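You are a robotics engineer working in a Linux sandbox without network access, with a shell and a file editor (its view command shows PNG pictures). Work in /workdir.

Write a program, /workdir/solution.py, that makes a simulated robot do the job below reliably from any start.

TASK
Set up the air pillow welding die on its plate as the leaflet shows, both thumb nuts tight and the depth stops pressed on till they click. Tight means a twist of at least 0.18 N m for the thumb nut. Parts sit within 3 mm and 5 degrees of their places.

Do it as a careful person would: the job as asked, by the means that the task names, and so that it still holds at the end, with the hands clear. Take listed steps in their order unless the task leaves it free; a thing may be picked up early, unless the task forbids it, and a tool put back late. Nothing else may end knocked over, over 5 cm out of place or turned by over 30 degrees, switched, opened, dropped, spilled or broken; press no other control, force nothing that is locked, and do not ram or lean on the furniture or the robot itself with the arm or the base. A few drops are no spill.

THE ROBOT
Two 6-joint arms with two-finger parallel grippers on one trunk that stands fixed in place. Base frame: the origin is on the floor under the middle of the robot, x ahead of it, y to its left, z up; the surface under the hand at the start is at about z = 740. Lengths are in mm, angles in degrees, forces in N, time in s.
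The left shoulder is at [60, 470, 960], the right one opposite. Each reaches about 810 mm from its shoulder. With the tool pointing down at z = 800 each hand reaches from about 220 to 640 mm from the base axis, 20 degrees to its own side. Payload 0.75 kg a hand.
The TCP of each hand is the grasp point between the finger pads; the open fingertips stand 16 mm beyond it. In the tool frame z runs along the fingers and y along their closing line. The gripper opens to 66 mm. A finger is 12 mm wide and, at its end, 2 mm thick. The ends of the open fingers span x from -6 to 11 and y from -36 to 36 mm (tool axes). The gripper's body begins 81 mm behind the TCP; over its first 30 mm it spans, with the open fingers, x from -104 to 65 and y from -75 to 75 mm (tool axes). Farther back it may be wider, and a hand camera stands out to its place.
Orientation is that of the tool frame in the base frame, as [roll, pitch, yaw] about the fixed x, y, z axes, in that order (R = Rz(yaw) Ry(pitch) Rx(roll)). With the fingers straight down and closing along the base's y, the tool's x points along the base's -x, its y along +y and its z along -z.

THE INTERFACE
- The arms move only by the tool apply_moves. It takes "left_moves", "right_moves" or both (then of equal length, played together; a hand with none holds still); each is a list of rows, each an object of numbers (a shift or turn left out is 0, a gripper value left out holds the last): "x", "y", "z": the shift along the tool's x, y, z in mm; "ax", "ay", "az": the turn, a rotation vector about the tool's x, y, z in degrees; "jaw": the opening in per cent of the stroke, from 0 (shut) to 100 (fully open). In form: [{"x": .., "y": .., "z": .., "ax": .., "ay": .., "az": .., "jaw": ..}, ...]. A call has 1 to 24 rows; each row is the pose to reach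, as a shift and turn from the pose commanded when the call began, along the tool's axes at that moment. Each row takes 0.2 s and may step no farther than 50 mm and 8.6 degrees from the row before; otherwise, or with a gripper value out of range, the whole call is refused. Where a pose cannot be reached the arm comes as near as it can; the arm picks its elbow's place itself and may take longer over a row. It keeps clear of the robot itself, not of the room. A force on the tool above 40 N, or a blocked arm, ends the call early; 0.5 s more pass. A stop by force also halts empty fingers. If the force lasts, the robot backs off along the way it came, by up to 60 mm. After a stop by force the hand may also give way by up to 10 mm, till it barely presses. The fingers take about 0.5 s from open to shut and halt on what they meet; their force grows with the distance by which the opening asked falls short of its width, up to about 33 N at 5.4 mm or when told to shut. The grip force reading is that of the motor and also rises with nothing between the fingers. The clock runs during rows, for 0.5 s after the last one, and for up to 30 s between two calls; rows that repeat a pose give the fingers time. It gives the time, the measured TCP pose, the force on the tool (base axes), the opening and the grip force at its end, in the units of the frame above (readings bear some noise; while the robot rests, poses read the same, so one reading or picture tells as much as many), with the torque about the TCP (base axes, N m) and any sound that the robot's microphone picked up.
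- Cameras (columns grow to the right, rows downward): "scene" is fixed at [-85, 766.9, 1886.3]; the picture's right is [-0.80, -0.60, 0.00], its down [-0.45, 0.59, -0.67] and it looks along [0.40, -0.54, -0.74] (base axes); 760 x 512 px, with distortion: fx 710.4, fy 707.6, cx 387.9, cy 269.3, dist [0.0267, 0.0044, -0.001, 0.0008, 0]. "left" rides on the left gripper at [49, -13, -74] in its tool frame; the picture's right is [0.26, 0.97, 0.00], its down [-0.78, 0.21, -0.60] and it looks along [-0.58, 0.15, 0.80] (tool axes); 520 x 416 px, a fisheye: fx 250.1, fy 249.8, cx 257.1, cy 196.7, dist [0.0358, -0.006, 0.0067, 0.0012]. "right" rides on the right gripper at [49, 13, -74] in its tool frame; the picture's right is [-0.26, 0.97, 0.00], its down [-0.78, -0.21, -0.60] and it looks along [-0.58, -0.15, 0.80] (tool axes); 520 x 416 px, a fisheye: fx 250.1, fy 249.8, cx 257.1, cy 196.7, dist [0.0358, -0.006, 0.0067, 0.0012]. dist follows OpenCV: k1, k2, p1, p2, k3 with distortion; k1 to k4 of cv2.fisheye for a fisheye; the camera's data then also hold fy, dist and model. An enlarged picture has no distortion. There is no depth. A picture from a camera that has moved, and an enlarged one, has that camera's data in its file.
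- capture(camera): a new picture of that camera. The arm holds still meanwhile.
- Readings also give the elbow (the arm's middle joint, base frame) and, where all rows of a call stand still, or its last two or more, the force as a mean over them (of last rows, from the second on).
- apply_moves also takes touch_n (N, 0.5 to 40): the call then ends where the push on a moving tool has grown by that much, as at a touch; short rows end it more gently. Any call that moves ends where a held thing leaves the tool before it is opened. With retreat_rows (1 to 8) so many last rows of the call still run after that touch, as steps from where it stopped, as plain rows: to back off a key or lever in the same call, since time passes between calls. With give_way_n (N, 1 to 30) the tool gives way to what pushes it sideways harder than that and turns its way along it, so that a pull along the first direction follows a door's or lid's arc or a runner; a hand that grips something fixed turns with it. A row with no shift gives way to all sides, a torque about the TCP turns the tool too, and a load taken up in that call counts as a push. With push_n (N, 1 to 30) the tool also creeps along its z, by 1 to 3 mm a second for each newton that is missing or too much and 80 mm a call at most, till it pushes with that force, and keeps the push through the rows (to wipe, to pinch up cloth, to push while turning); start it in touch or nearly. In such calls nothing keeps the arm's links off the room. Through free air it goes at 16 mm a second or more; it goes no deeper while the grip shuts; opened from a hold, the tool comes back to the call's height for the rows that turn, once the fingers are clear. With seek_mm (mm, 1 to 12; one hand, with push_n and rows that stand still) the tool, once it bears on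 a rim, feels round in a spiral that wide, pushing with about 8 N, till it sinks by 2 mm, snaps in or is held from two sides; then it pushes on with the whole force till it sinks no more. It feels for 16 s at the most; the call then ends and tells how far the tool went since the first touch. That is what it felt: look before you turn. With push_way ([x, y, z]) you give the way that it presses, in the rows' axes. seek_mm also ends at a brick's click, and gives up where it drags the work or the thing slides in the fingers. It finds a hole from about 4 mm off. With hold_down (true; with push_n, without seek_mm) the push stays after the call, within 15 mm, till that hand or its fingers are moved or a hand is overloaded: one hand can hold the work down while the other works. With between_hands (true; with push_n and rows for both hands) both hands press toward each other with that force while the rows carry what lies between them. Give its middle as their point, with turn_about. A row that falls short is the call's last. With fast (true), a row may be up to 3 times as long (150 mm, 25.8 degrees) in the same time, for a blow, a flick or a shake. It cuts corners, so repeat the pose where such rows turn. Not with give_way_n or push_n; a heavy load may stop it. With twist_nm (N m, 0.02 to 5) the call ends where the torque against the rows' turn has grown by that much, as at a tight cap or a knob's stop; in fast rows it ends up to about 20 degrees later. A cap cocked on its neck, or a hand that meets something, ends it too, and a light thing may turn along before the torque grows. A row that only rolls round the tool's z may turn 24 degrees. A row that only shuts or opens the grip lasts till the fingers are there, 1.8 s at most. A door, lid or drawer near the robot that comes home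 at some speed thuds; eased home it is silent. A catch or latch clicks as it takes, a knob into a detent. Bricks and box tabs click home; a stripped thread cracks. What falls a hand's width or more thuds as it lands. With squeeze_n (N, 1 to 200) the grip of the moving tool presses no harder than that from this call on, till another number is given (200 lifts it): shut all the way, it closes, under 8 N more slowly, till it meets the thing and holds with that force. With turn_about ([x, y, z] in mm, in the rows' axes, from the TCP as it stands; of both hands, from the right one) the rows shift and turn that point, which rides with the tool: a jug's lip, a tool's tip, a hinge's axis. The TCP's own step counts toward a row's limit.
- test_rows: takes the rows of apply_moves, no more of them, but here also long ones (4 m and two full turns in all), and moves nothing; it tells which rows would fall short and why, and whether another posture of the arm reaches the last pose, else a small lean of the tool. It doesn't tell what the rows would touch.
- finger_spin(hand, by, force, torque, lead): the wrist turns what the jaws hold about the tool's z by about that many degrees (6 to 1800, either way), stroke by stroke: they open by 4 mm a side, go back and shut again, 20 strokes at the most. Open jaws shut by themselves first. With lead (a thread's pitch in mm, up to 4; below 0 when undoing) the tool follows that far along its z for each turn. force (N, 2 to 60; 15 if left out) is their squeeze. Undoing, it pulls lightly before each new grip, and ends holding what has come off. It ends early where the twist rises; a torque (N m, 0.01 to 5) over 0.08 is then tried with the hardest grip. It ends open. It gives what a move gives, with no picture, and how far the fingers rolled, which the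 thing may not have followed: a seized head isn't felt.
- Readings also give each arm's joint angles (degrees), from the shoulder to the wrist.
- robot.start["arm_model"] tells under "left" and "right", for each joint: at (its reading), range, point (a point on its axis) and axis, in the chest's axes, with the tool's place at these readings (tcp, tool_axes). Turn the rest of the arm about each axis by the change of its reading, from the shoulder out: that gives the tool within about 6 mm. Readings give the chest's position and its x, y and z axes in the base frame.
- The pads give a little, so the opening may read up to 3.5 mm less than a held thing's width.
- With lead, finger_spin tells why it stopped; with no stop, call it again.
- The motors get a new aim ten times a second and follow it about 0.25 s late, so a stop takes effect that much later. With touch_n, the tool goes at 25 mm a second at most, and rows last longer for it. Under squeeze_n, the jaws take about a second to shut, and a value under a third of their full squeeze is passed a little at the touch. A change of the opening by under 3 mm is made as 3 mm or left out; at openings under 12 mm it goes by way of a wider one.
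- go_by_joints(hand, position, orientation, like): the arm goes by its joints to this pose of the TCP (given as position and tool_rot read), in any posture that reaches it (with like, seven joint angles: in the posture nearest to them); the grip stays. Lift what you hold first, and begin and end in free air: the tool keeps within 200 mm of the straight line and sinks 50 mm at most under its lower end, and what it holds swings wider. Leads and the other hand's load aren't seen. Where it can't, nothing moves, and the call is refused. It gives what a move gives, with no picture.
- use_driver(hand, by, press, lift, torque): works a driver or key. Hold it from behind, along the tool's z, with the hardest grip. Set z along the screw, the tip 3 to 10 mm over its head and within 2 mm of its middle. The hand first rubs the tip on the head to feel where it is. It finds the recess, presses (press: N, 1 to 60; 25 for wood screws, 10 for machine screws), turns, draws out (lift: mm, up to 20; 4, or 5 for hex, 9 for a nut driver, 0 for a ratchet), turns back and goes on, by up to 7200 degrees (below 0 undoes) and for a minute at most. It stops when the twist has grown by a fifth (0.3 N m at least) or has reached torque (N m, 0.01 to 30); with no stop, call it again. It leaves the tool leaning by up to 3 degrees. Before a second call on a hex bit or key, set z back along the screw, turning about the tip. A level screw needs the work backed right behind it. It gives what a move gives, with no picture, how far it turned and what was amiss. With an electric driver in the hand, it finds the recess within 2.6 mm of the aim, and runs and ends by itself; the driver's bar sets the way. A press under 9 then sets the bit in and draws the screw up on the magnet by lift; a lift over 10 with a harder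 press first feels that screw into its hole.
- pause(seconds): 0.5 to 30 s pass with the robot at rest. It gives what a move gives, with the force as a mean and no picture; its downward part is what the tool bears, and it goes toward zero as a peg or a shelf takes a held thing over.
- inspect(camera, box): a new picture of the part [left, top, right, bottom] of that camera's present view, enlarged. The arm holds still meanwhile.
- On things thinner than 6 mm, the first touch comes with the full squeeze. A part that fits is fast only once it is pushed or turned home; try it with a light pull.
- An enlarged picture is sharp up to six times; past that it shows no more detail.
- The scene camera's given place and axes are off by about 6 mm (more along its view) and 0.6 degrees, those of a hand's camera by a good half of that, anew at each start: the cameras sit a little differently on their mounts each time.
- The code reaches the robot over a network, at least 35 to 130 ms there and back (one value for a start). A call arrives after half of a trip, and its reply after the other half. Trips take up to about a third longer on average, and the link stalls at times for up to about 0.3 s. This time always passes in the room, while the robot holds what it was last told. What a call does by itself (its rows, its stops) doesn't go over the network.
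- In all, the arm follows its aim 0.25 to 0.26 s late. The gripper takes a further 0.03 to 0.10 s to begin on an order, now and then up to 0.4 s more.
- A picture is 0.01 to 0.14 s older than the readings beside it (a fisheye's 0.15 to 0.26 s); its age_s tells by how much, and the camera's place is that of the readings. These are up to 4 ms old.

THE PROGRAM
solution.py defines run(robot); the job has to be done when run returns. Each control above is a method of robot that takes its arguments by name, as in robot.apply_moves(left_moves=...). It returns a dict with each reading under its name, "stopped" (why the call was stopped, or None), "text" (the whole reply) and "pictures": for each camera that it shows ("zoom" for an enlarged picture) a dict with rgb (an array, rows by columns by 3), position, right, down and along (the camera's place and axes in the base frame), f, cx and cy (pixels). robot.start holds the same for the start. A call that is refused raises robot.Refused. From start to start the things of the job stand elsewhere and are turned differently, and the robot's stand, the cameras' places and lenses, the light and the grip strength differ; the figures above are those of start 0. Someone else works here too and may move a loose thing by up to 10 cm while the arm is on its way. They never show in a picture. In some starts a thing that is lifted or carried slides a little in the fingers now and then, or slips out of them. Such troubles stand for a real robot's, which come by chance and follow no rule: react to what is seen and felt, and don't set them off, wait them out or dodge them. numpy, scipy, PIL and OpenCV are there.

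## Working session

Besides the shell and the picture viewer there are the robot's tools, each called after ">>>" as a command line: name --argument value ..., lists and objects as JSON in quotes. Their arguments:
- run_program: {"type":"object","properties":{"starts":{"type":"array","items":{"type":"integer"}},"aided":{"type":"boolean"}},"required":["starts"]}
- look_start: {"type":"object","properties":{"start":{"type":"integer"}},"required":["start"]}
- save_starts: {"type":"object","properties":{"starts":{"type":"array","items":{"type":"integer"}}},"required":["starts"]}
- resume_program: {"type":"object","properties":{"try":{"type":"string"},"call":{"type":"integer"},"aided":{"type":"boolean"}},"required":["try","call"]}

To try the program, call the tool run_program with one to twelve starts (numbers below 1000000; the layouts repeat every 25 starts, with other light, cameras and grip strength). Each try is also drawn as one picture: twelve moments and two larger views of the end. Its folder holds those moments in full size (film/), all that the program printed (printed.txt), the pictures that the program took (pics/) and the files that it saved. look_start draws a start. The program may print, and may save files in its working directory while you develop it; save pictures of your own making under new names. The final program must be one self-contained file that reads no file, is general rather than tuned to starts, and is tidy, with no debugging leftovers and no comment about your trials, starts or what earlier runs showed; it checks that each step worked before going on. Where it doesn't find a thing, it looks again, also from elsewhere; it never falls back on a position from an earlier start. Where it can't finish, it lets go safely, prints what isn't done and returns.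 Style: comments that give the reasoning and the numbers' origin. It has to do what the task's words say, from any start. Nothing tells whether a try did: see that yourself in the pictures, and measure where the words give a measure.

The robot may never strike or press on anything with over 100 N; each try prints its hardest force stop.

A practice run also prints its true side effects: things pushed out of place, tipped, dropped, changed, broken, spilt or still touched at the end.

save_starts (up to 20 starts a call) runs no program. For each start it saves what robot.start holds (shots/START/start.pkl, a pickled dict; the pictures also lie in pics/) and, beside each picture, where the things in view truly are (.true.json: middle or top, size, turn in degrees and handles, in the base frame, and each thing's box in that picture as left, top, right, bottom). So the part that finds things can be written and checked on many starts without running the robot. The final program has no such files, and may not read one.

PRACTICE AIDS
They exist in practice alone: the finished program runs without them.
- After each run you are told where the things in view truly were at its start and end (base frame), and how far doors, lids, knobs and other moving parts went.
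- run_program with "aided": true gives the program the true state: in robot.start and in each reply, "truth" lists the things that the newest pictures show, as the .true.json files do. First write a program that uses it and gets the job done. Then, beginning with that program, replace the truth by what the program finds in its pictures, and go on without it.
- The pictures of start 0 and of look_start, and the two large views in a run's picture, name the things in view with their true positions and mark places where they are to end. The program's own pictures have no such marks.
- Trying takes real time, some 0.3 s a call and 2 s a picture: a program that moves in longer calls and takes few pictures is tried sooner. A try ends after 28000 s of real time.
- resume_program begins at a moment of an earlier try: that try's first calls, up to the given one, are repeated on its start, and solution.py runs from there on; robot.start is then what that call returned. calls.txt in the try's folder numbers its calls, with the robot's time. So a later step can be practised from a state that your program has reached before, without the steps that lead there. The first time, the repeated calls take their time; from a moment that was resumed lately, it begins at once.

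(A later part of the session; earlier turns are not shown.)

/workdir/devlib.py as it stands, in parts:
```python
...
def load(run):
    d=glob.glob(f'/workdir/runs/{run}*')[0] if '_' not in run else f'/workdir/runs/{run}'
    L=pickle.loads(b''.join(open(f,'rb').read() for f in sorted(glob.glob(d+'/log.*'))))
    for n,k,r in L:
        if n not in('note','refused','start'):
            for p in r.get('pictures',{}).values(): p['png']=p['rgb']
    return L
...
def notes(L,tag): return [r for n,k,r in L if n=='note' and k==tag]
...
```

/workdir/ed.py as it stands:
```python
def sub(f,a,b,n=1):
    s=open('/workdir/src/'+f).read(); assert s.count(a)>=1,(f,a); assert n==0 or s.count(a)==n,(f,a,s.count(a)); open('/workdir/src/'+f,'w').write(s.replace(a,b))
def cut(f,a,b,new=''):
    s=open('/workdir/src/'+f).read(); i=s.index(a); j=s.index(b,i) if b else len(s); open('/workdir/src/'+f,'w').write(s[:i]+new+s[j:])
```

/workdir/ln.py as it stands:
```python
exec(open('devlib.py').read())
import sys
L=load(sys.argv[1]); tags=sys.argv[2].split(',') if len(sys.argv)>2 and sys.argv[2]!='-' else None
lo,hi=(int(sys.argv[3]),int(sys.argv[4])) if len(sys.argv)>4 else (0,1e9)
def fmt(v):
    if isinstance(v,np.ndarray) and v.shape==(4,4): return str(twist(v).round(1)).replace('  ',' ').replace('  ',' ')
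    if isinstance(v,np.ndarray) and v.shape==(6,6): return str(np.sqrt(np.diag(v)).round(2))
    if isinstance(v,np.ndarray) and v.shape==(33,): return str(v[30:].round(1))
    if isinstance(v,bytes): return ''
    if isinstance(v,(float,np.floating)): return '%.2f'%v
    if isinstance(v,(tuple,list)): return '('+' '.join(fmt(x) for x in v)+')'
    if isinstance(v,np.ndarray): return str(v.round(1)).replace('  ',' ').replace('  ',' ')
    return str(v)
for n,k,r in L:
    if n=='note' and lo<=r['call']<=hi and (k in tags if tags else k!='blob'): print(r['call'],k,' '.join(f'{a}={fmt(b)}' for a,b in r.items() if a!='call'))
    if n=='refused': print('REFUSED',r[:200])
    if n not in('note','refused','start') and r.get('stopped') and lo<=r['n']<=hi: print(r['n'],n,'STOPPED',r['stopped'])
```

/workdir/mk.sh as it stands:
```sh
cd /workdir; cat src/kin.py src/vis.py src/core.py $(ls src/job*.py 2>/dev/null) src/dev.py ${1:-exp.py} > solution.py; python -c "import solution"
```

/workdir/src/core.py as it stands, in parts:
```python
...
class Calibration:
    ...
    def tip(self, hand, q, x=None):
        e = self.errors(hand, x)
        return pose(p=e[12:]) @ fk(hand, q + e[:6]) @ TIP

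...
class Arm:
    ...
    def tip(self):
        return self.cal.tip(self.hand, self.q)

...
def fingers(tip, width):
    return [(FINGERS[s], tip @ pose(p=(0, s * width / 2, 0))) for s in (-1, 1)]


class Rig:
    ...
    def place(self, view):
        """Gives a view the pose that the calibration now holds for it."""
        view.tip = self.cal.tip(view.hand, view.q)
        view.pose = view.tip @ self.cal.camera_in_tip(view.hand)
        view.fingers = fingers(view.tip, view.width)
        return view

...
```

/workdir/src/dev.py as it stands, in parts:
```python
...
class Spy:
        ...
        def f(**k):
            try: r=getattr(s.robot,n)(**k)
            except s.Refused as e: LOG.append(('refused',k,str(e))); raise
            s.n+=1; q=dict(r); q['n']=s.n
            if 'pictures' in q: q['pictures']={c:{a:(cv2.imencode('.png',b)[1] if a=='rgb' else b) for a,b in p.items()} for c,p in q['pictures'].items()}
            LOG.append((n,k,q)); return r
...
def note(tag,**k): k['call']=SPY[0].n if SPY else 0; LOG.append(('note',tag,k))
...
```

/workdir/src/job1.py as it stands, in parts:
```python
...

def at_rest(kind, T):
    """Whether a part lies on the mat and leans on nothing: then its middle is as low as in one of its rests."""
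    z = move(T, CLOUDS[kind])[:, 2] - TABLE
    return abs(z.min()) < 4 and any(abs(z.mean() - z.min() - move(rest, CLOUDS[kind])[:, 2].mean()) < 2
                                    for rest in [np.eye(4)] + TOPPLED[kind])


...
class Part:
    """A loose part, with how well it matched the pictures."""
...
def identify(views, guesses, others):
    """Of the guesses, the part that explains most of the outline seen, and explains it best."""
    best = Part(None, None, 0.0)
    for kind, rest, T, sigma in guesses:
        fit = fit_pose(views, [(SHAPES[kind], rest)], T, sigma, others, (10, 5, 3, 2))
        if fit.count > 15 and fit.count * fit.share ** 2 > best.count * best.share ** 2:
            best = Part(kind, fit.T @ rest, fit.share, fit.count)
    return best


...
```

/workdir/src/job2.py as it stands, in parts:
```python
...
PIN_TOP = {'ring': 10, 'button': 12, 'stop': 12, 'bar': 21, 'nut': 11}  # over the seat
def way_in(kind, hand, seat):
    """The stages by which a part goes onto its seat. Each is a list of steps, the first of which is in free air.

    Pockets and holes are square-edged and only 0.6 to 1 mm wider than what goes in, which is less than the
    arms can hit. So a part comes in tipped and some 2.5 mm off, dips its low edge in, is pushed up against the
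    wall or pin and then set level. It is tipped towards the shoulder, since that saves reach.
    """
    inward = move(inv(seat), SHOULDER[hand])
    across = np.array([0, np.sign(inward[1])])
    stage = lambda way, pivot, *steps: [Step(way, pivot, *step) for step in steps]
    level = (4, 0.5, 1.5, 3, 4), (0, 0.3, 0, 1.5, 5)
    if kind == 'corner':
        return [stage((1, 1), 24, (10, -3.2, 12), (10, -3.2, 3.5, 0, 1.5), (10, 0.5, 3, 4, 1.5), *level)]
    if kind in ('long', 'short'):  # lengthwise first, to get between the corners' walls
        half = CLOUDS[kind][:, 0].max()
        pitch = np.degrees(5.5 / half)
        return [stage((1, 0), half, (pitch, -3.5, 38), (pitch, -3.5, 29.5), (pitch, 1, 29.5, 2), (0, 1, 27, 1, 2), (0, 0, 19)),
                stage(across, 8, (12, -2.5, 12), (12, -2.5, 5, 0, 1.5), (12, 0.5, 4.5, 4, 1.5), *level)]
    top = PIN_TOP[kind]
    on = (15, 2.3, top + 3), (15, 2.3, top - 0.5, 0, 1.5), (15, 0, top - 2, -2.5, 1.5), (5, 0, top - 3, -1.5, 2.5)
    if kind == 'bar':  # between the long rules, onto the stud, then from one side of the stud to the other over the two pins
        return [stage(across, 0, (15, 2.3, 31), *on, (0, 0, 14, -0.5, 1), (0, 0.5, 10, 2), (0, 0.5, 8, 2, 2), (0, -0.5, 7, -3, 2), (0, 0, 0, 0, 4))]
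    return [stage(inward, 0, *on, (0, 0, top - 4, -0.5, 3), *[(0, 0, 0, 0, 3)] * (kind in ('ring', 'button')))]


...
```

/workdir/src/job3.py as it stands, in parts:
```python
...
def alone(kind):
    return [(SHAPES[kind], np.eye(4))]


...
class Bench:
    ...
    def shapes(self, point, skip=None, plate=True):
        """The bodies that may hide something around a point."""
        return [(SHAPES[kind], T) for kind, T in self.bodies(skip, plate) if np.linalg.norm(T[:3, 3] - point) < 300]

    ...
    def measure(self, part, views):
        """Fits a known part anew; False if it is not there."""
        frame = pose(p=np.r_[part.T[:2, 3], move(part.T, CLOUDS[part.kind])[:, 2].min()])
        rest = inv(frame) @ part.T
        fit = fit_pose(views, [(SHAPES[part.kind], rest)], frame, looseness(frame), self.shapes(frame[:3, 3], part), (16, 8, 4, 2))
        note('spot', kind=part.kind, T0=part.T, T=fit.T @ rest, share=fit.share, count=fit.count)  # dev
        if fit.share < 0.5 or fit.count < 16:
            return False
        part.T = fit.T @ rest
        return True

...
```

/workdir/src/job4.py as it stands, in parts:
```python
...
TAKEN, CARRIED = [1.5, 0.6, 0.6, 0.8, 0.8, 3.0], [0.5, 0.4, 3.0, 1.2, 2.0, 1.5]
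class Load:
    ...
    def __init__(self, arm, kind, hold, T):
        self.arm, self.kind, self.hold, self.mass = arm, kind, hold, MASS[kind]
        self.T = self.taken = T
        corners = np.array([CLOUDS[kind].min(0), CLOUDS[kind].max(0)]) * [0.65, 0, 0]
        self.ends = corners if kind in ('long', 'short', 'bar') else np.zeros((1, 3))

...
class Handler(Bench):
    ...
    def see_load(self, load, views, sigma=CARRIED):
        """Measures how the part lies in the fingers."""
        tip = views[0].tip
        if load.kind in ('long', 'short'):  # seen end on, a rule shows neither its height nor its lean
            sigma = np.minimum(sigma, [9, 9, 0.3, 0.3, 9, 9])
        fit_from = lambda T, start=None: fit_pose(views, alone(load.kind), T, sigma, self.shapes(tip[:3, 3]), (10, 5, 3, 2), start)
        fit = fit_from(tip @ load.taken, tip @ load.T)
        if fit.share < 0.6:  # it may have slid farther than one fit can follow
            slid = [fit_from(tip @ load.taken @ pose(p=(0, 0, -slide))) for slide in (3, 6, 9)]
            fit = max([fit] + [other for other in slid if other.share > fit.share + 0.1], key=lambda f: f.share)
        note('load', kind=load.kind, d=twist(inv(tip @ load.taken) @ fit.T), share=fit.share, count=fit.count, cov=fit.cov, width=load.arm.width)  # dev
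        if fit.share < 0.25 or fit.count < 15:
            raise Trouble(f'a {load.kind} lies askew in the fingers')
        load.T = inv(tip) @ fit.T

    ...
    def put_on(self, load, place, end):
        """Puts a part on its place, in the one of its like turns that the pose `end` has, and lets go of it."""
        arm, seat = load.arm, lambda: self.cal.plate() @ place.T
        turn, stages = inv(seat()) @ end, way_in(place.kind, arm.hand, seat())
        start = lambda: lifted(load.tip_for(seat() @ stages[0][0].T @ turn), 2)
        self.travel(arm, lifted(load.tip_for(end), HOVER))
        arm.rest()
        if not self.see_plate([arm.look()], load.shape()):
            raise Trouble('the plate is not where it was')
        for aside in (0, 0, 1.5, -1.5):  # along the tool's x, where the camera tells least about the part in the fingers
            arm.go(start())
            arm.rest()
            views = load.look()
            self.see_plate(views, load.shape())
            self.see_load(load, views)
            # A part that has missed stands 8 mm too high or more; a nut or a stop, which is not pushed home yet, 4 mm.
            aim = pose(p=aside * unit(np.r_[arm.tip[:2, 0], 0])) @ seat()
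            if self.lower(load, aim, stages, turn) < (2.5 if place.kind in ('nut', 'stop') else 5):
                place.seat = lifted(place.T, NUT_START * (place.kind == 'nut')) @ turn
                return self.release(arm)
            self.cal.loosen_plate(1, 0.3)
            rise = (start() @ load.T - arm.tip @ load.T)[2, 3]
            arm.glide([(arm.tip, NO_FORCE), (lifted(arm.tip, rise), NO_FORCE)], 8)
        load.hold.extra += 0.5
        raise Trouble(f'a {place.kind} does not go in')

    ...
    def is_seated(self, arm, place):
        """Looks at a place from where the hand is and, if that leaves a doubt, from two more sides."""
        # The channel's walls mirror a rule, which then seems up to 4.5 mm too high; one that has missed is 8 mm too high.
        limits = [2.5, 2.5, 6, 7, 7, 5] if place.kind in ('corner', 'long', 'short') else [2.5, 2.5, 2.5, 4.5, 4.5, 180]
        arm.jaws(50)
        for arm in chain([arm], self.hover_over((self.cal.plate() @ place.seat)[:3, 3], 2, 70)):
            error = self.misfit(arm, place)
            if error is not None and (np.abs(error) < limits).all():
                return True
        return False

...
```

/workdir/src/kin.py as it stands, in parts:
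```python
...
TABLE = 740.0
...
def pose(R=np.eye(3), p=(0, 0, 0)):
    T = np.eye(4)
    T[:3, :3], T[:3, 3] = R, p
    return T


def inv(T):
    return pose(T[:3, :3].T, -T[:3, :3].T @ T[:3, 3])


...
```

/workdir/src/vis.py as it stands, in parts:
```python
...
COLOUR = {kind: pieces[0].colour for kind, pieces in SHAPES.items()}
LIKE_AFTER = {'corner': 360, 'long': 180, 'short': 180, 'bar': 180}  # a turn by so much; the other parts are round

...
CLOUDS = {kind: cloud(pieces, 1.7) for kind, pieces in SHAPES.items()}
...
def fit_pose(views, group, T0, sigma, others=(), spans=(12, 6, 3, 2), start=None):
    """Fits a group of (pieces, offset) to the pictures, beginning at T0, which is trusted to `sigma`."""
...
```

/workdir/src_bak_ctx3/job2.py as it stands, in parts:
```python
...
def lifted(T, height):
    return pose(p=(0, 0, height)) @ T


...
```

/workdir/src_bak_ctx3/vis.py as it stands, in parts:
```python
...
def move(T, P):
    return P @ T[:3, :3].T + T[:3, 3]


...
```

View /workdir/pics/a.png

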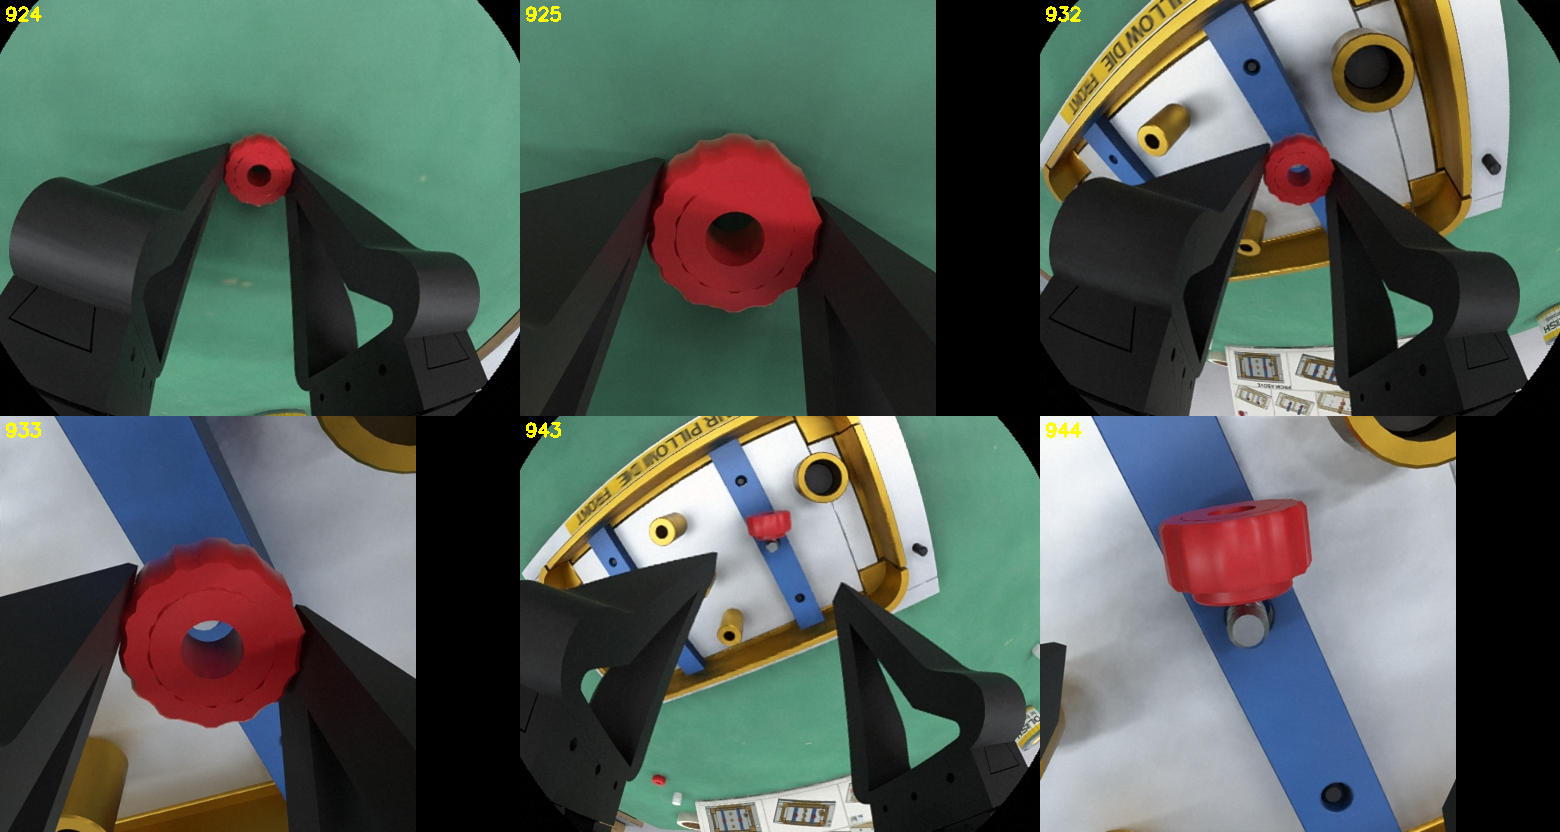

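```bash
cd /workdir; cp -r src src_bak_ctx8; python - <<'E'
from ed import *
sub('job3.py',"""        frame = pose(p=np.r_[part.T[:2, 3], move(part.T, CLOUDS[part.kind])[:, 2].min()])
        rest = inv(frame) @ part.T
""","""        frame = pose(p=np.r_[part.T[:2, 3], lowest(part.kind, part.T)])
        rest = inv(frame) @ part.T
        if frame[2, 3] < TABLE + 5:  # each fit begins at the mat, or the errors in height would add up
            frame[2, 3] = TABLE
""")
sub('job3.py',"""        part.T = fit.T @ rest
        return True""","""        part.T = grounded(part.kind, fit.T @ rest)
        return True""")
sub('job1.py',"""def at_rest(kind, T):""",'''def lowest(kind, T):
    return move(T, CLOUDS[kind])[:, 2].min()


def grounded(kind, T):
    """A fitted pose, raised as far as it takes to keep the part out of the mat."""
    return lifted(T, max(TABLE - lowest(kind, T), 0))


def at_rest(kind, T):''')
sub('job1.py',"best = Part(kind, fit.T @ rest, fit.share, fit.count)","best = Part(kind, grounded(kind, fit.T @ rest), fit.share, fit.count)")
sub('vis.py',"""LIKE_AFTER =""","""RULES = ('long', 'short')
LIKE_AFTER =""")
cut('job2.py',"    if kind in ('long', 'short'):  # lengthwise","    top = PIN_TOP[kind]","""    if kind in RULES:  # lengthwise first, to get between the corners' walls, which are 34 mm high
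        half = CLOUDS[kind][:, 0].max()
        low, down = 35 - half * np.sin(np.radians(6.6)), half / 30  # a long rule takes more force to be brought level
        return [stage((1, 0), half, (6.6, -3.5, 38), (6.6, -3.5, low), (6.6, 1, low, 2), (0, 1, 27, 1, 2), (0, 0, 19)),
                stage(across, 8, (12, -2.5, 12), (12, -2.5, 5, 0, down), (12, 0.5, 4.5, 4, down), *level)]
""")
cut('job4.py',"        if load.kind in ('long', 'short'):  # seen end on","        note('load'","""        may_have_slid = sigma is CARRIED and load.kind not in RULES
        if load.kind in RULES:  # seen end on, a rule shows little but its place between the fingers
            sigma = np.minimum(sigma, [0.5, 0.6, 0.3, 0.3, 0.3, 0.6])
        fit_from = lambda T, start=None: fit_pose(views, alone(load.kind), T, sigma, self.shapes(tip[:3, 3]), (10, 5, 3, 2), start)
        fit = fit_from(tip @ load.taken, tip @ load.T)
        if may_have_slid and fit.share < 0.6:  # farther than one fit can follow
            slid = [fit_from(tip @ load.taken @ pose(p=(0, 0, -slide))) for slide in (3, 6, 9)]
            fit = max([fit] + [other for other in slid if other.share > fit.share + 0.2], key=lambda f: f.share)
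""")
sub('job4.py',"""        for aside in (0, 0, 1.5, -1.5):  # along the tool's x, where the camera tells least about the part in the fingers
""","""        # Later tries are made aside along the tool's x, where the camera tells least about the part in the fingers.
        # A rule that has missed has turned in the fingers, and has to be taken anew.
        for aside in (0,) if place.kind in RULES else (0, 0, 1.5, -1.5):
""")
sub('job4.py',"kind in ('long', 'short', 'bar')","kind in (*RULES, 'bar')")
sub('job4.py',"place.kind in ('corner', 'long', 'short')","place.kind in (*RULES, 'corner')")
E
cat ed.py; sed -n '/def see_load/,/def release/p' src/job4.py; sed -n '/^def way_in/,/^class Place/p' src/job2.py; cat exp.py; sh mk.sh
```

```text
def sub(f,a,b,n=1):
    s=open('/workdir/src/'+f).read(); assert s.count(a)>=1,(f,a); assert n==0 or s.count(a)==n,(f,a,s.count(a)); open('/workdir/src/'+f,'w').write(s.replace(a,b))
def cut(f,a,b,new=''):
    s=open('/workdir/src/'+f).read(); i=s.index(a); j=s.index(b,i) if b else len(s); open('/workdir/src/'+f,'w').write(s[:i]+new+s[j:])
    def see_load(self, load, views, sigma=CARRIED):
        """Measures how the part lies in the fingers."""
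        tip = views[0].tip
        may_have_slid = sigma is CARRIED and load.kind not in RULES
        if load.kind in RULES:  # seen end on, a rule shows little but its place between the fingers
            sigma = np.minimum(sigma, [0.5, 0.6, 0.3, 0.3, 0.3, 0.6])
        fit_from = lambda T, start=None: fit_pose(views, alone(load.kind), T, sigma, self.shapes(tip[:3, 3]), (10, 5, 3, 2), start)
        fit = fit_from(tip @ load.taken, tip @ load.T)
        if may_have_slid and fit.share < 0.6:  # farther than one fit can follow
            slid = [fit_from(tip @ load.taken @ pose(p=(0, 0, -slide))) for slide in (3, 6, 9)]
            fit = max([fit] + [other for other in slid if other.share > fit.share + 0.2], key=lambda f: f.share)
        note('load', kind=load.kind, d=twist(inv(tip @ load.taken) @ fit.T), share=fit.share, count=fit.count, cov=fit.cov, width=load.arm.width)  # dev
        if fit.share < 0.25 or fit.count < 15:
            raise Trouble(f'a {load.kind} lies askew in the fingers')
        load.T = inv(tip) @ fit.T

    def release(self, arm):
def way_in(kind, hand, seat):
    """The stages by which a part goes onto its seat. Each is a list of steps, the first of which is in free air.

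    Pockets and holes are square-edged and only 0.6 to 1 mm wider than what goes in, which is less than the
    arms can hit. So a part comes in tipped and some 2.5 mm off, dips its low edge in, is pushed up against the
    wall or pin and then set level. It is tipped towards the shoulder, since that saves reach.
    """
    inward = move(inv(seat), SHOULDER[hand])
    across = np.array([0, np.sign(inward[1])])
    stage = lambda way, pivot, *steps: [Step(way, pivot, *step) for step in steps]
    level = (4, 0.5, 1.5, 3, 4), (0, 0.3, 0, 1.5, 5)
    if kind == 'corner':
        return [stage((1, 1), 24, (10, -3.2, 12), (10, -3.2, 3.5, 0, 1.5), (10, 0.5, 3, 4, 1.5), *level)]
    if kind in RULES:  # lengthwise first, to get between the corners' walls, which are 34 mm high
        half = CLOUDS[kind][:, 0].max()
        low, down = 35 - half * np.sin(np.radians(6.6)), half / 30  # a long rule takes more force to be brought level
        return [stage((1, 0), half, (6.6, -3.5, 38), (6.6, -3.5, low), (6.6, 1, low, 2), (0, 1, 27, 1, 2), (0, 0, 19)),
                stage(across, 8, (12, -2.5, 12), (12, -2.5, 5, 0, down), (12, 0.5, 4.5, 4, down), *level)]
    top = PIN_TOP[kind]
    on = (15, 2.3, top + 3), (15, 2.3, top - 0.5, 0, 1.5), (15, 0, top - 2, -2.5, 1.5), (5, 0, top - 3, -1.5, 2.5)
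    if kind == 'bar':  # between the long rules, onto the stud, then from one side of the stud to the other over the two pins
        return [stage(across, 0, (15, 2.3, 31), *on, (0, 0, 14, -0.5, 1), (0, 0.5, 10, 2), (0, 0.5, 8, 2, 2), (0, -0.5, 7, -3, 2), (0, 0, 0, 0, 4))]
    return [stage(inward, 0, *on, (0, 0, top - 4, -0.5, 3), *[(0, 0, 0, 0, 3)] * (kind in ('ring', 'button')))]


class Place:
def exp(robot): whole_job(robot)
```

```bash
cd /workdir; ls runs/039_start26 runs/039_start26/film; python - <<'E'
exec(open('devlib.py').read())
for d in sorted(glob.glob('runs/039*')):
    L=load(d.split('/')[1])
    print(d[-2:],[np.round(r['felt'][-2:],2).tolist() for r in notes(L,'tighten')],[(r['force'],r['d'][2].round(1)) for r in notes(L,'press') if r['heard']], [r['time_s'] for n,k,r in L if n not in('note','refused','start') and 'time_s' in r][-1])
E
```

```text
runs/039_start26:
calls.txt
film
film.png
log.00
log.01
log.02
pics
printed.txt
solution.py

runs/039_start26/film:
00_0s.png
01_45s.png
02_92s.png
03_146s.png
04_226s.png
05_349s.png
06_483s.png
07_661s.png
08_816s.png
09_1004s.png
10_1172s.png
11_1434s.png
26 [[0.45, 0.47], [0.43, 0.36]] [(16, np.float64(-1.0)), (20, np.float64(-0.1))] 1434.1
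30 [] [] 1592.4
33 [[0.34, 0.46], [0.39, 0.33]] [(20, np.float64(-1.4)), (20, np.float64(-0.6))] 1858.4
34 [[0.47, 0.38], [0.48, 0.46]] [(16, np.float64(0.4)), (28, np.float64(-0.9))] 1649.2
37 [[0.42, 0.54], [0.33, 0.45]] [(16, np.float64(0.5)), (24, np.float64(0.2))] 2136.1
38 [[0.33, 0.5], [0.36, 0.43]] [(24, np.float64(0.8)), (12, np.float64(0.0))] 1550.8
39 [[0.38, 0.35], [0.4, 0.43]] [(20, np.float64(-0.1)), (24, np.float64(0.3))] 1390.0
40 [[0.33, 0.36], [0.43, 0.36]] [(16, np.float64(-0.3)), (12, np.float64(-0.6))] 1261.1
41 [[0.38, 0.48], [0.32, 0.3]] [(16, np.float64(-0.4)), (20, np.float64(-0.4))] 1412.6
42 [[0.31, 0.33], [0.4, 0.48]] [(24, np.float64(-0.7))] 1798.9
43 [[0.32, 0.48], [0.3, 0.33]] [(24, np.float64(-1.3)), (20, np.float64(0.4))] 1259.1
44 [[0.34, 0.34], [0.31, 0.48]] [(16, np.float64(-0.5)), (16, np.float64(-0.7))] 1445.7
```

```bash
cd /workdir; python - <<'E'
exec(open('devlib.py').read())
from collections import Counter
C=Counter()
for d in sorted(glob.glob('runs/039*')):
    L=load(d.split('/')[1])
    for n,k,r in L:
        if n not in('note','refused','start') and r.get('heard'):
            C[str(r['heard'])]+=1
            if d.endswith('42'): print(r['n'],n,r['heard'],r['left_position'],r['right_position'],r['left_wrist_force'],r['right_wrist_force'],r['left_width'],r['right_width'])
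print(C)
E
python ln.py 039_start42 plan,lower,press,seat 1340 1600 | grep -v REFUSED | cut -c1-180; cat runs/039_start42/printed.txt | tail -5
```

```text
1409 apply_moves snap [412.9, 159.6, 799.0] [288.7, -477.4, 975.5] [-3.5, 5.0, 28.4] [0.8, 0.8, -1.2] 0.0 50.0
1457 apply_moves snap [276.9, 484.9, 975.3] [311.9, -145.2, 799.3] [0.9, -0.5, -0.5] [2.3, 0.7, 14.2] 0.0 0.0
Counter({'snap': 22})
1343 apply_moves STOPPED stopped in row 14 (right hand): the torque grew by the amount asked; the commanded pose is now the measured one
1364 seat kind=nut error=[ 0.2 0.3 -0.2 0.3 0.1 -0.1] share=0.69 count=153
1364 plan kind=stop cost=3.11 hand=left tilt=24 skew=0 T=[ 697.3 363.4 739.9 -0.  0. -179.6] end=[ 409.8 154.8 758. -0. -0. -130.1]
1392 lower kind=stop p=[ 0.1 1.1 6.3 0.1 -0.1 0.1] high=-1.69 force=(-7.20 4.80 2.20)
1406 press force=12 d=[-0.7 0.8 0.4] f=(1.40 -0.70 14.10) heard=False
1407 press force=16 d=[-0.7 0.8 0.3] f=(2.70 -3.00 21.00) heard=False
1408 press force=20 d=[-0.3 1.1 0.3] f=(-2.10 1.90 23.30) heard=False
1409 press force=24 d=[-0.7 1.4 -0.7] f=(-3.50 5.00 28.40) heard=True
1410 plan kind=stop cost=6.59 hand=right tilt=38 skew=0 T=[ 737.7 -293. 740.1 -0.  0. -178.3] end=[ 309. -156.9 758.  0.  0. 139.9]
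1442 lower kind=stop p=[-0. -1.9 5.9 -0.2 -0.2 -0.1] high=-2.05 force=(-6.30 -4.60 2.30)
Trouble: a corner is not where it was.
Trouble: a short has slipped out of the fingers.
Trouble: a bar has slipped out of the fingers.
The die is set up.
```

View /workdir/runs/039_start42/film.png

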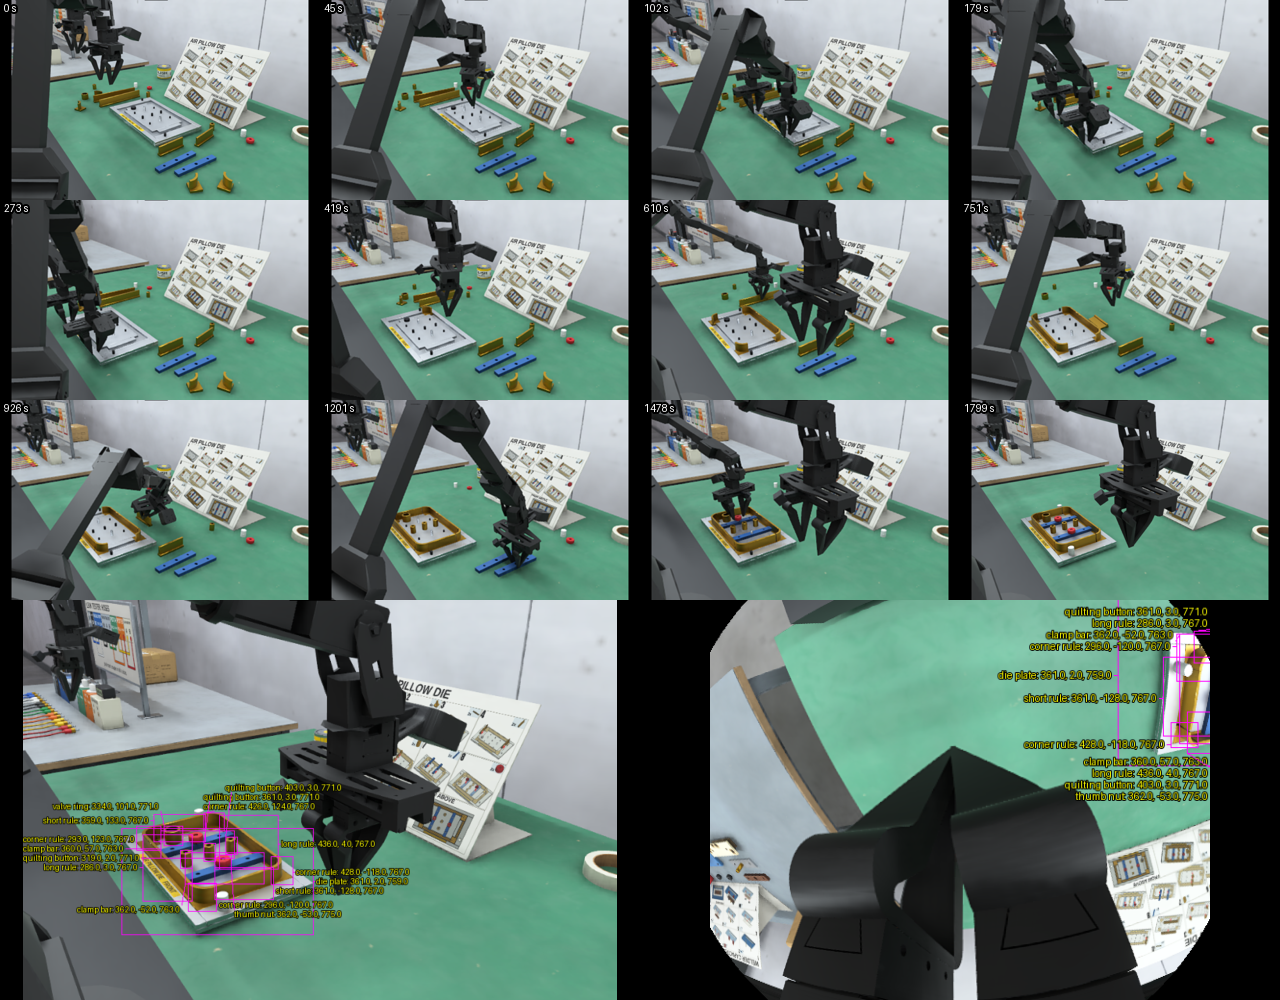

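```bash
cd /workdir; grep -n "def return\|def put_back\|def restore\|home" src_bak_ctx4/job5.py src_bak_ctx5/job5.py src_bak_ctx6/job5.py | head -20
```

```text
src_bak_ctx6/job5.py:13:        cells = np.array(Relief.cells(np.vstack([move(T, corners) for T in (self.cal.plate(), self.home, WORK)])))
src_bak_ctx6/job5.py:176:    def return_plate(self):
src_bak_ctx6/job5.py:180:        self.slide_plate(contacts, self.home @ inv(self.cal.plate()) @ self.squared())
src_bak_ctx6/job5.py:198:            self.press_home(place)
grep: src_bak_ctx4/job5.py: No such file or directory
grep: src_bak_ctx5/job5.py: No such file or directory
```

```bash
cd /workdir; sed -n 170,205p src_bak_ctx6/job5.py; python - <<'E'
import cv2,numpy as np
a=cv2.imread('runs/039_start42/film.png')[600:1000,0:640]; b=cv2.imread('start0/pics/000_scene.png')
a=cv2.resize(a[170:360,0:440],None,fx=3,fy=3,interpolation=cv2.INTER_CUBIC); b=cv2.resize(b,None,fx=1320/760,fy=1320/760,interpolation=cv2.INTER_CUBIC)
cv2.imwrite('pics/a.png',np.vstack([a,b]))
E
```

```text
            for look in NEAR_LOOKS:
                self.travel(arm, stand(hand, *look))
                self.see_plate([arm.look()])
        if not self.at_work():
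            raise Trouble('the plate is not within reach yet')

    def return_plate(self):
        """Pushes the plate back to where it stood, with the shut fingertips against its near side."""
        contacts = {hand: stand(hand, -101, 115, 8, 0, 25) for hand in SIDE}
        self.reach_plate({hand: pose(p=(-5, 0, 0)) @ T for hand, T in contacts.items()}, 0)
        self.slide_plate(contacts, self.home @ inv(self.cal.plate()) @ self.squared())
        for arm in self.arms.values():
            arm.step(pose(p=(-8, 0, 0)) @ arm.tip)
        self.leave_plate()

    def fill(self, place):
        """Brings a part to a place, over stops on the mat if no one hold serves all the way, and makes it fast."""
        self.fetch_plate()
        for carries in count():
            parts = [p for p in self.loose if p.kind == place.kind]
            if place.seat is not None:
                break
            if not parts or carries > 8:
                raise Trouble(f'a {place.kind} ' + ('gets no nearer to its place' if parts else 'is not to be found'))
            self.advance(parts, place)
        if place.kind == 'nut':
            self.screw_down(place)
        if place.kind == 'stop':
            self.press_home(place)
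        place.done = True

    def insist(self, step, *arguments, tries=6):
        """Does a step; after any trouble it lets go, looks over the whole table again and starts the step anew."""
        for attempt in range(tries):
            try:
                if attempt:
```

View /workdir/pics/a.png

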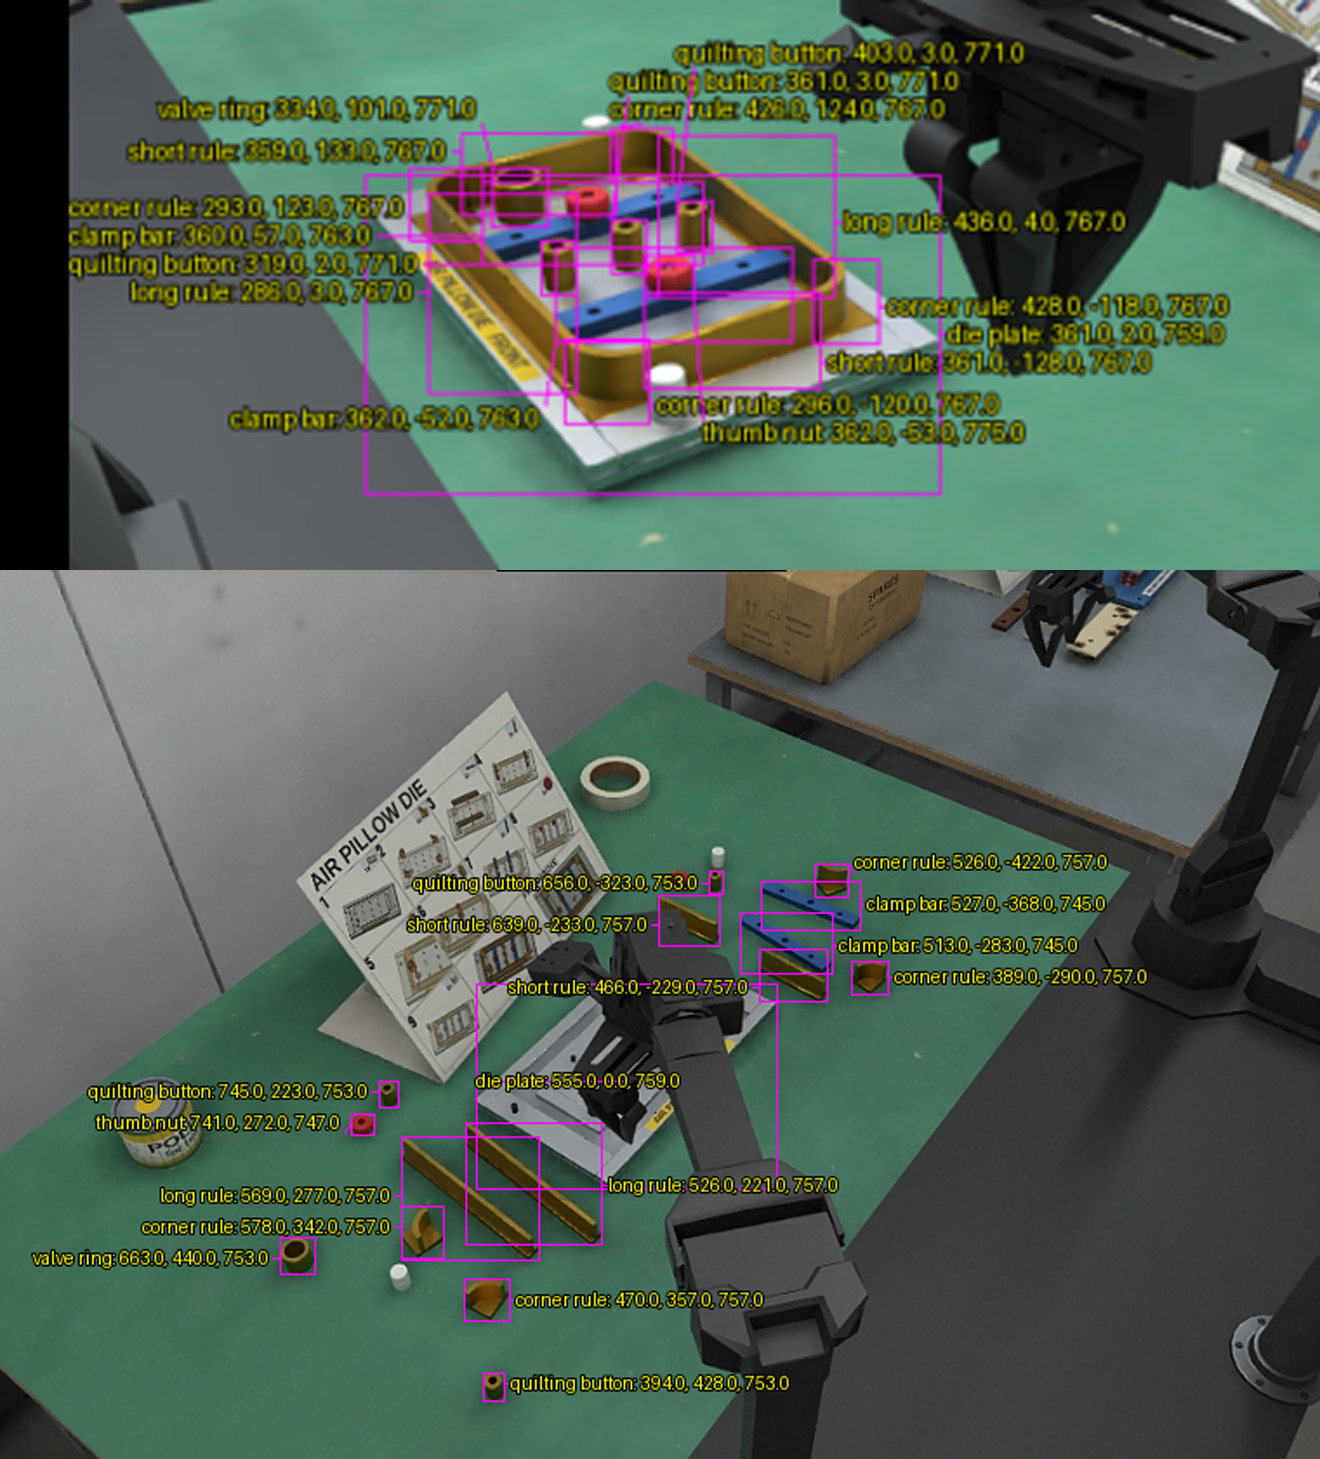

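```bash
cd /workdir; for d in runs/*; do if grep -q "return_plate" $d/solution.py 2>/dev/null; then echo "$d $(tail -2 $d/printed.txt | tr '\n' ' ' | cut -c1-170)"; fi; done | tail -30; sed -n '/^def run/,$p' src_bak_ctx6/job5.py; sed -n '/def work/,/^def run/p' src_bak_ctx6/job5.py; grep -c return_plate src_bak_ctx7/job5.py
```

```text
runs/031_start0 Giving up: 6 tries have failed. Not done: button, bar, bar, nut, nut, stop, stop 
runs/031_start1 Giving up: 6 tries have failed. Not done: short, ring, button, button, button, bar, bar, nut, nut, stop, stop 
runs/031_start10 Giving up: 6 tries have failed. Not done: button, bar, bar, nut, nut, stop, stop 
runs/031_start11 Giving up: 6 tries have failed. Not done: button, bar, bar, nut, nut, stop, stop 
runs/031_start2 Giving up: 6 tries have failed. Not done: short, ring, button, button, button, bar, bar, nut, nut, stop, stop 
runs/031_start3 Giving up: 6 tries have failed. Not done: stop, stop 
runs/031_start4 Giving up: 6 tries have failed. Not done: short, ring, button, button, button, bar, bar, nut, nut, stop, stop 
runs/031_start5 Giving up: 6 tries have failed. Not done: long, short, short, ring, button, button, button, bar, bar, nut, nut, stop, stop 
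runs/031_start6 Giving up: 6 tries have failed. Not done: stop, stop 
runs/031_start7 Giving up: 6 tries have failed. Not done: stop, stop 
runs/031_start8 Giving up: 6 tries have failed. Not done: stop, stop 
runs/031_start9 Giving up: 6 tries have failed. Not done: stop, stop 
runs/032_start0 Giving up: 1 tries have failed. The die is set up. 
runs/032_start10 Giving up: 1 tries have failed. The die is set up. 
runs/032_start11 Giving up: 6 tries have failed. Not done: bar, nut, nut, stop, stop 
runs/032_start2 Giving up: 1 tries have failed. The die is set up. 
runs/032_start3 Giving up: 1 tries have failed. The die is set up. 
runs/032_start4 Giving up: 1 tries have failed. The die is set up. 
runs/032_start6 Trouble: a button has slipped out of the fingers. The die is set up. 
runs/032_start7 Giving up: 6 tries have failed. Not done: nut, stop, stop 
def run(robot):
    job = Job(robot)
    try:
        job.work()
    except Trouble as trouble:
        print(f'Giving up: {trouble}.')
    with suppress(Trouble):
        job.let_go()
        job.park()
    undone = [place.kind for place in job.places if not place.done]
    print('Not done: ' + ', '.join(undone) if undone else 'The die is set up.')
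    def work(self):
        self.calibrate_cameras()
        self.insist(self.survey)
        checkpoint(self, 'survey')  # dev
        for place in self.places:
            self.insist(self.fill, place)
            checkpoint(self, f'p{self.places.index(place)}')  # dev
        self.insist(self.return_plate, tries=1)


def run(robot):
0
```

```bash
cd /workdir; for s in 0 10 2 3 4 6; do echo "== $s"; tail -4 runs/032_start$s/printed.txt; tail -12 runs/032_start$s/calls.txt | cut -c1-150 | tail -3; done; ls runs/032_start0; python ln.py 039_start26 drag | grep -v REFUSED | cut -c1-170 | awk 'NR%5==0'
```

```text
== 0
Trouble: a pose is out of reach.
Giving up: 1 tries have failed.
The die is set up.
1444 1699.8 s go_by_joints
1445 1702.0 s go_by_joints
1446 1703.4 s go_by_joints
== 10
Trouble: a nut does not go in.
Trouble: a pose is out of reach.
Giving up: 1 tries have failed.
The die is set up.
1606 1850.1 s go_by_joints
1607 1851.4 s go_by_joints
1608 1857.8 s go_by_joints
== 2
Trouble: a corner is not where it was.
Trouble: the plate has not followed the hands.
Giving up: 1 tries have failed.
The die is set up.
1539 1832.5 s go_by_joints
1540 1834.8 s go_by_joints
1541 1836.1 s go_by_joints
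== 3
Trouble: a pose is out of reach.
Giving up: 1 tries have failed.
The die is set up.
1426 1604.3 s go_by_joints
1427 1606.6 s go_by_joints
1428 1607.9 s go_by_joints
== 4
Trouble: no nut can be got at.
Trouble: a pose is out of reach.
Giving up: 1 tries have failed.
The die is set up.
1632 1866.8 s go_by_joints
1633 1868.0 s go_by_joints
1634 1870.3 s go_by_joints
== 6
Trouble: a button has slipped out of the fingers.
Trouble: a button has slipped out of the fingers.
The die is set up.
1623 1832.1 s capture
1624 1834.5 s go_by_joints
1625 1836.8 s go_by_joints
calls.txt
film.png
printed.txt
solution.py
112 drag done=17.31 l=[-109.3 114. 16.1] r=[-109.6 -114.1 13.4] w=(16.40 16.40) f=(11.90 14.70)
132 drag done=38.55 l=[-130.5 113.5 16.3] r=[-130.8 -115.3 14. ] w=(16.40 16.40) f=(12.30 15.50)
152 drag done=57.08 l=[-149.1 113.5 16.5] r=[-149.7 -115.2 14.5] w=(16.40 16.40) f=(15.50 16.60)
172 drag done=78.96 l=[-171. 113.3 15.9] r=[-171. -115.7 14.6] w=(16.40 16.40) f=(15.00 13.90)
192 drag done=99.61 l=[-192.6 112.5 15.3] r=[-191.6 -115.8 14.9] w=(16.40 16.40) f=(17.70 11.80)
212 drag done=125.51 l=[-217.6 112.7 15. ] r=[-217.5 -115.4 14.7] w=(16.40 16.40) f=(12.90 15.50)
232 drag done=153.95 l=[-245.9 112.5 14.9] r=[-246.3 -114.9 14.9] w=(16.40 16.40) f=(14.80 13.70)
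252 drag done=184.10 l=[-277.1 110.9 14.8] r=[-276.1 -115.6 14.9] w=(16.40 16.40) f=(13.50 9.90)
1148 apply_moves STOPPED stopped in row 13 (right hand): the torque grew by the amount asked; the commanded pose is now the measured one
```

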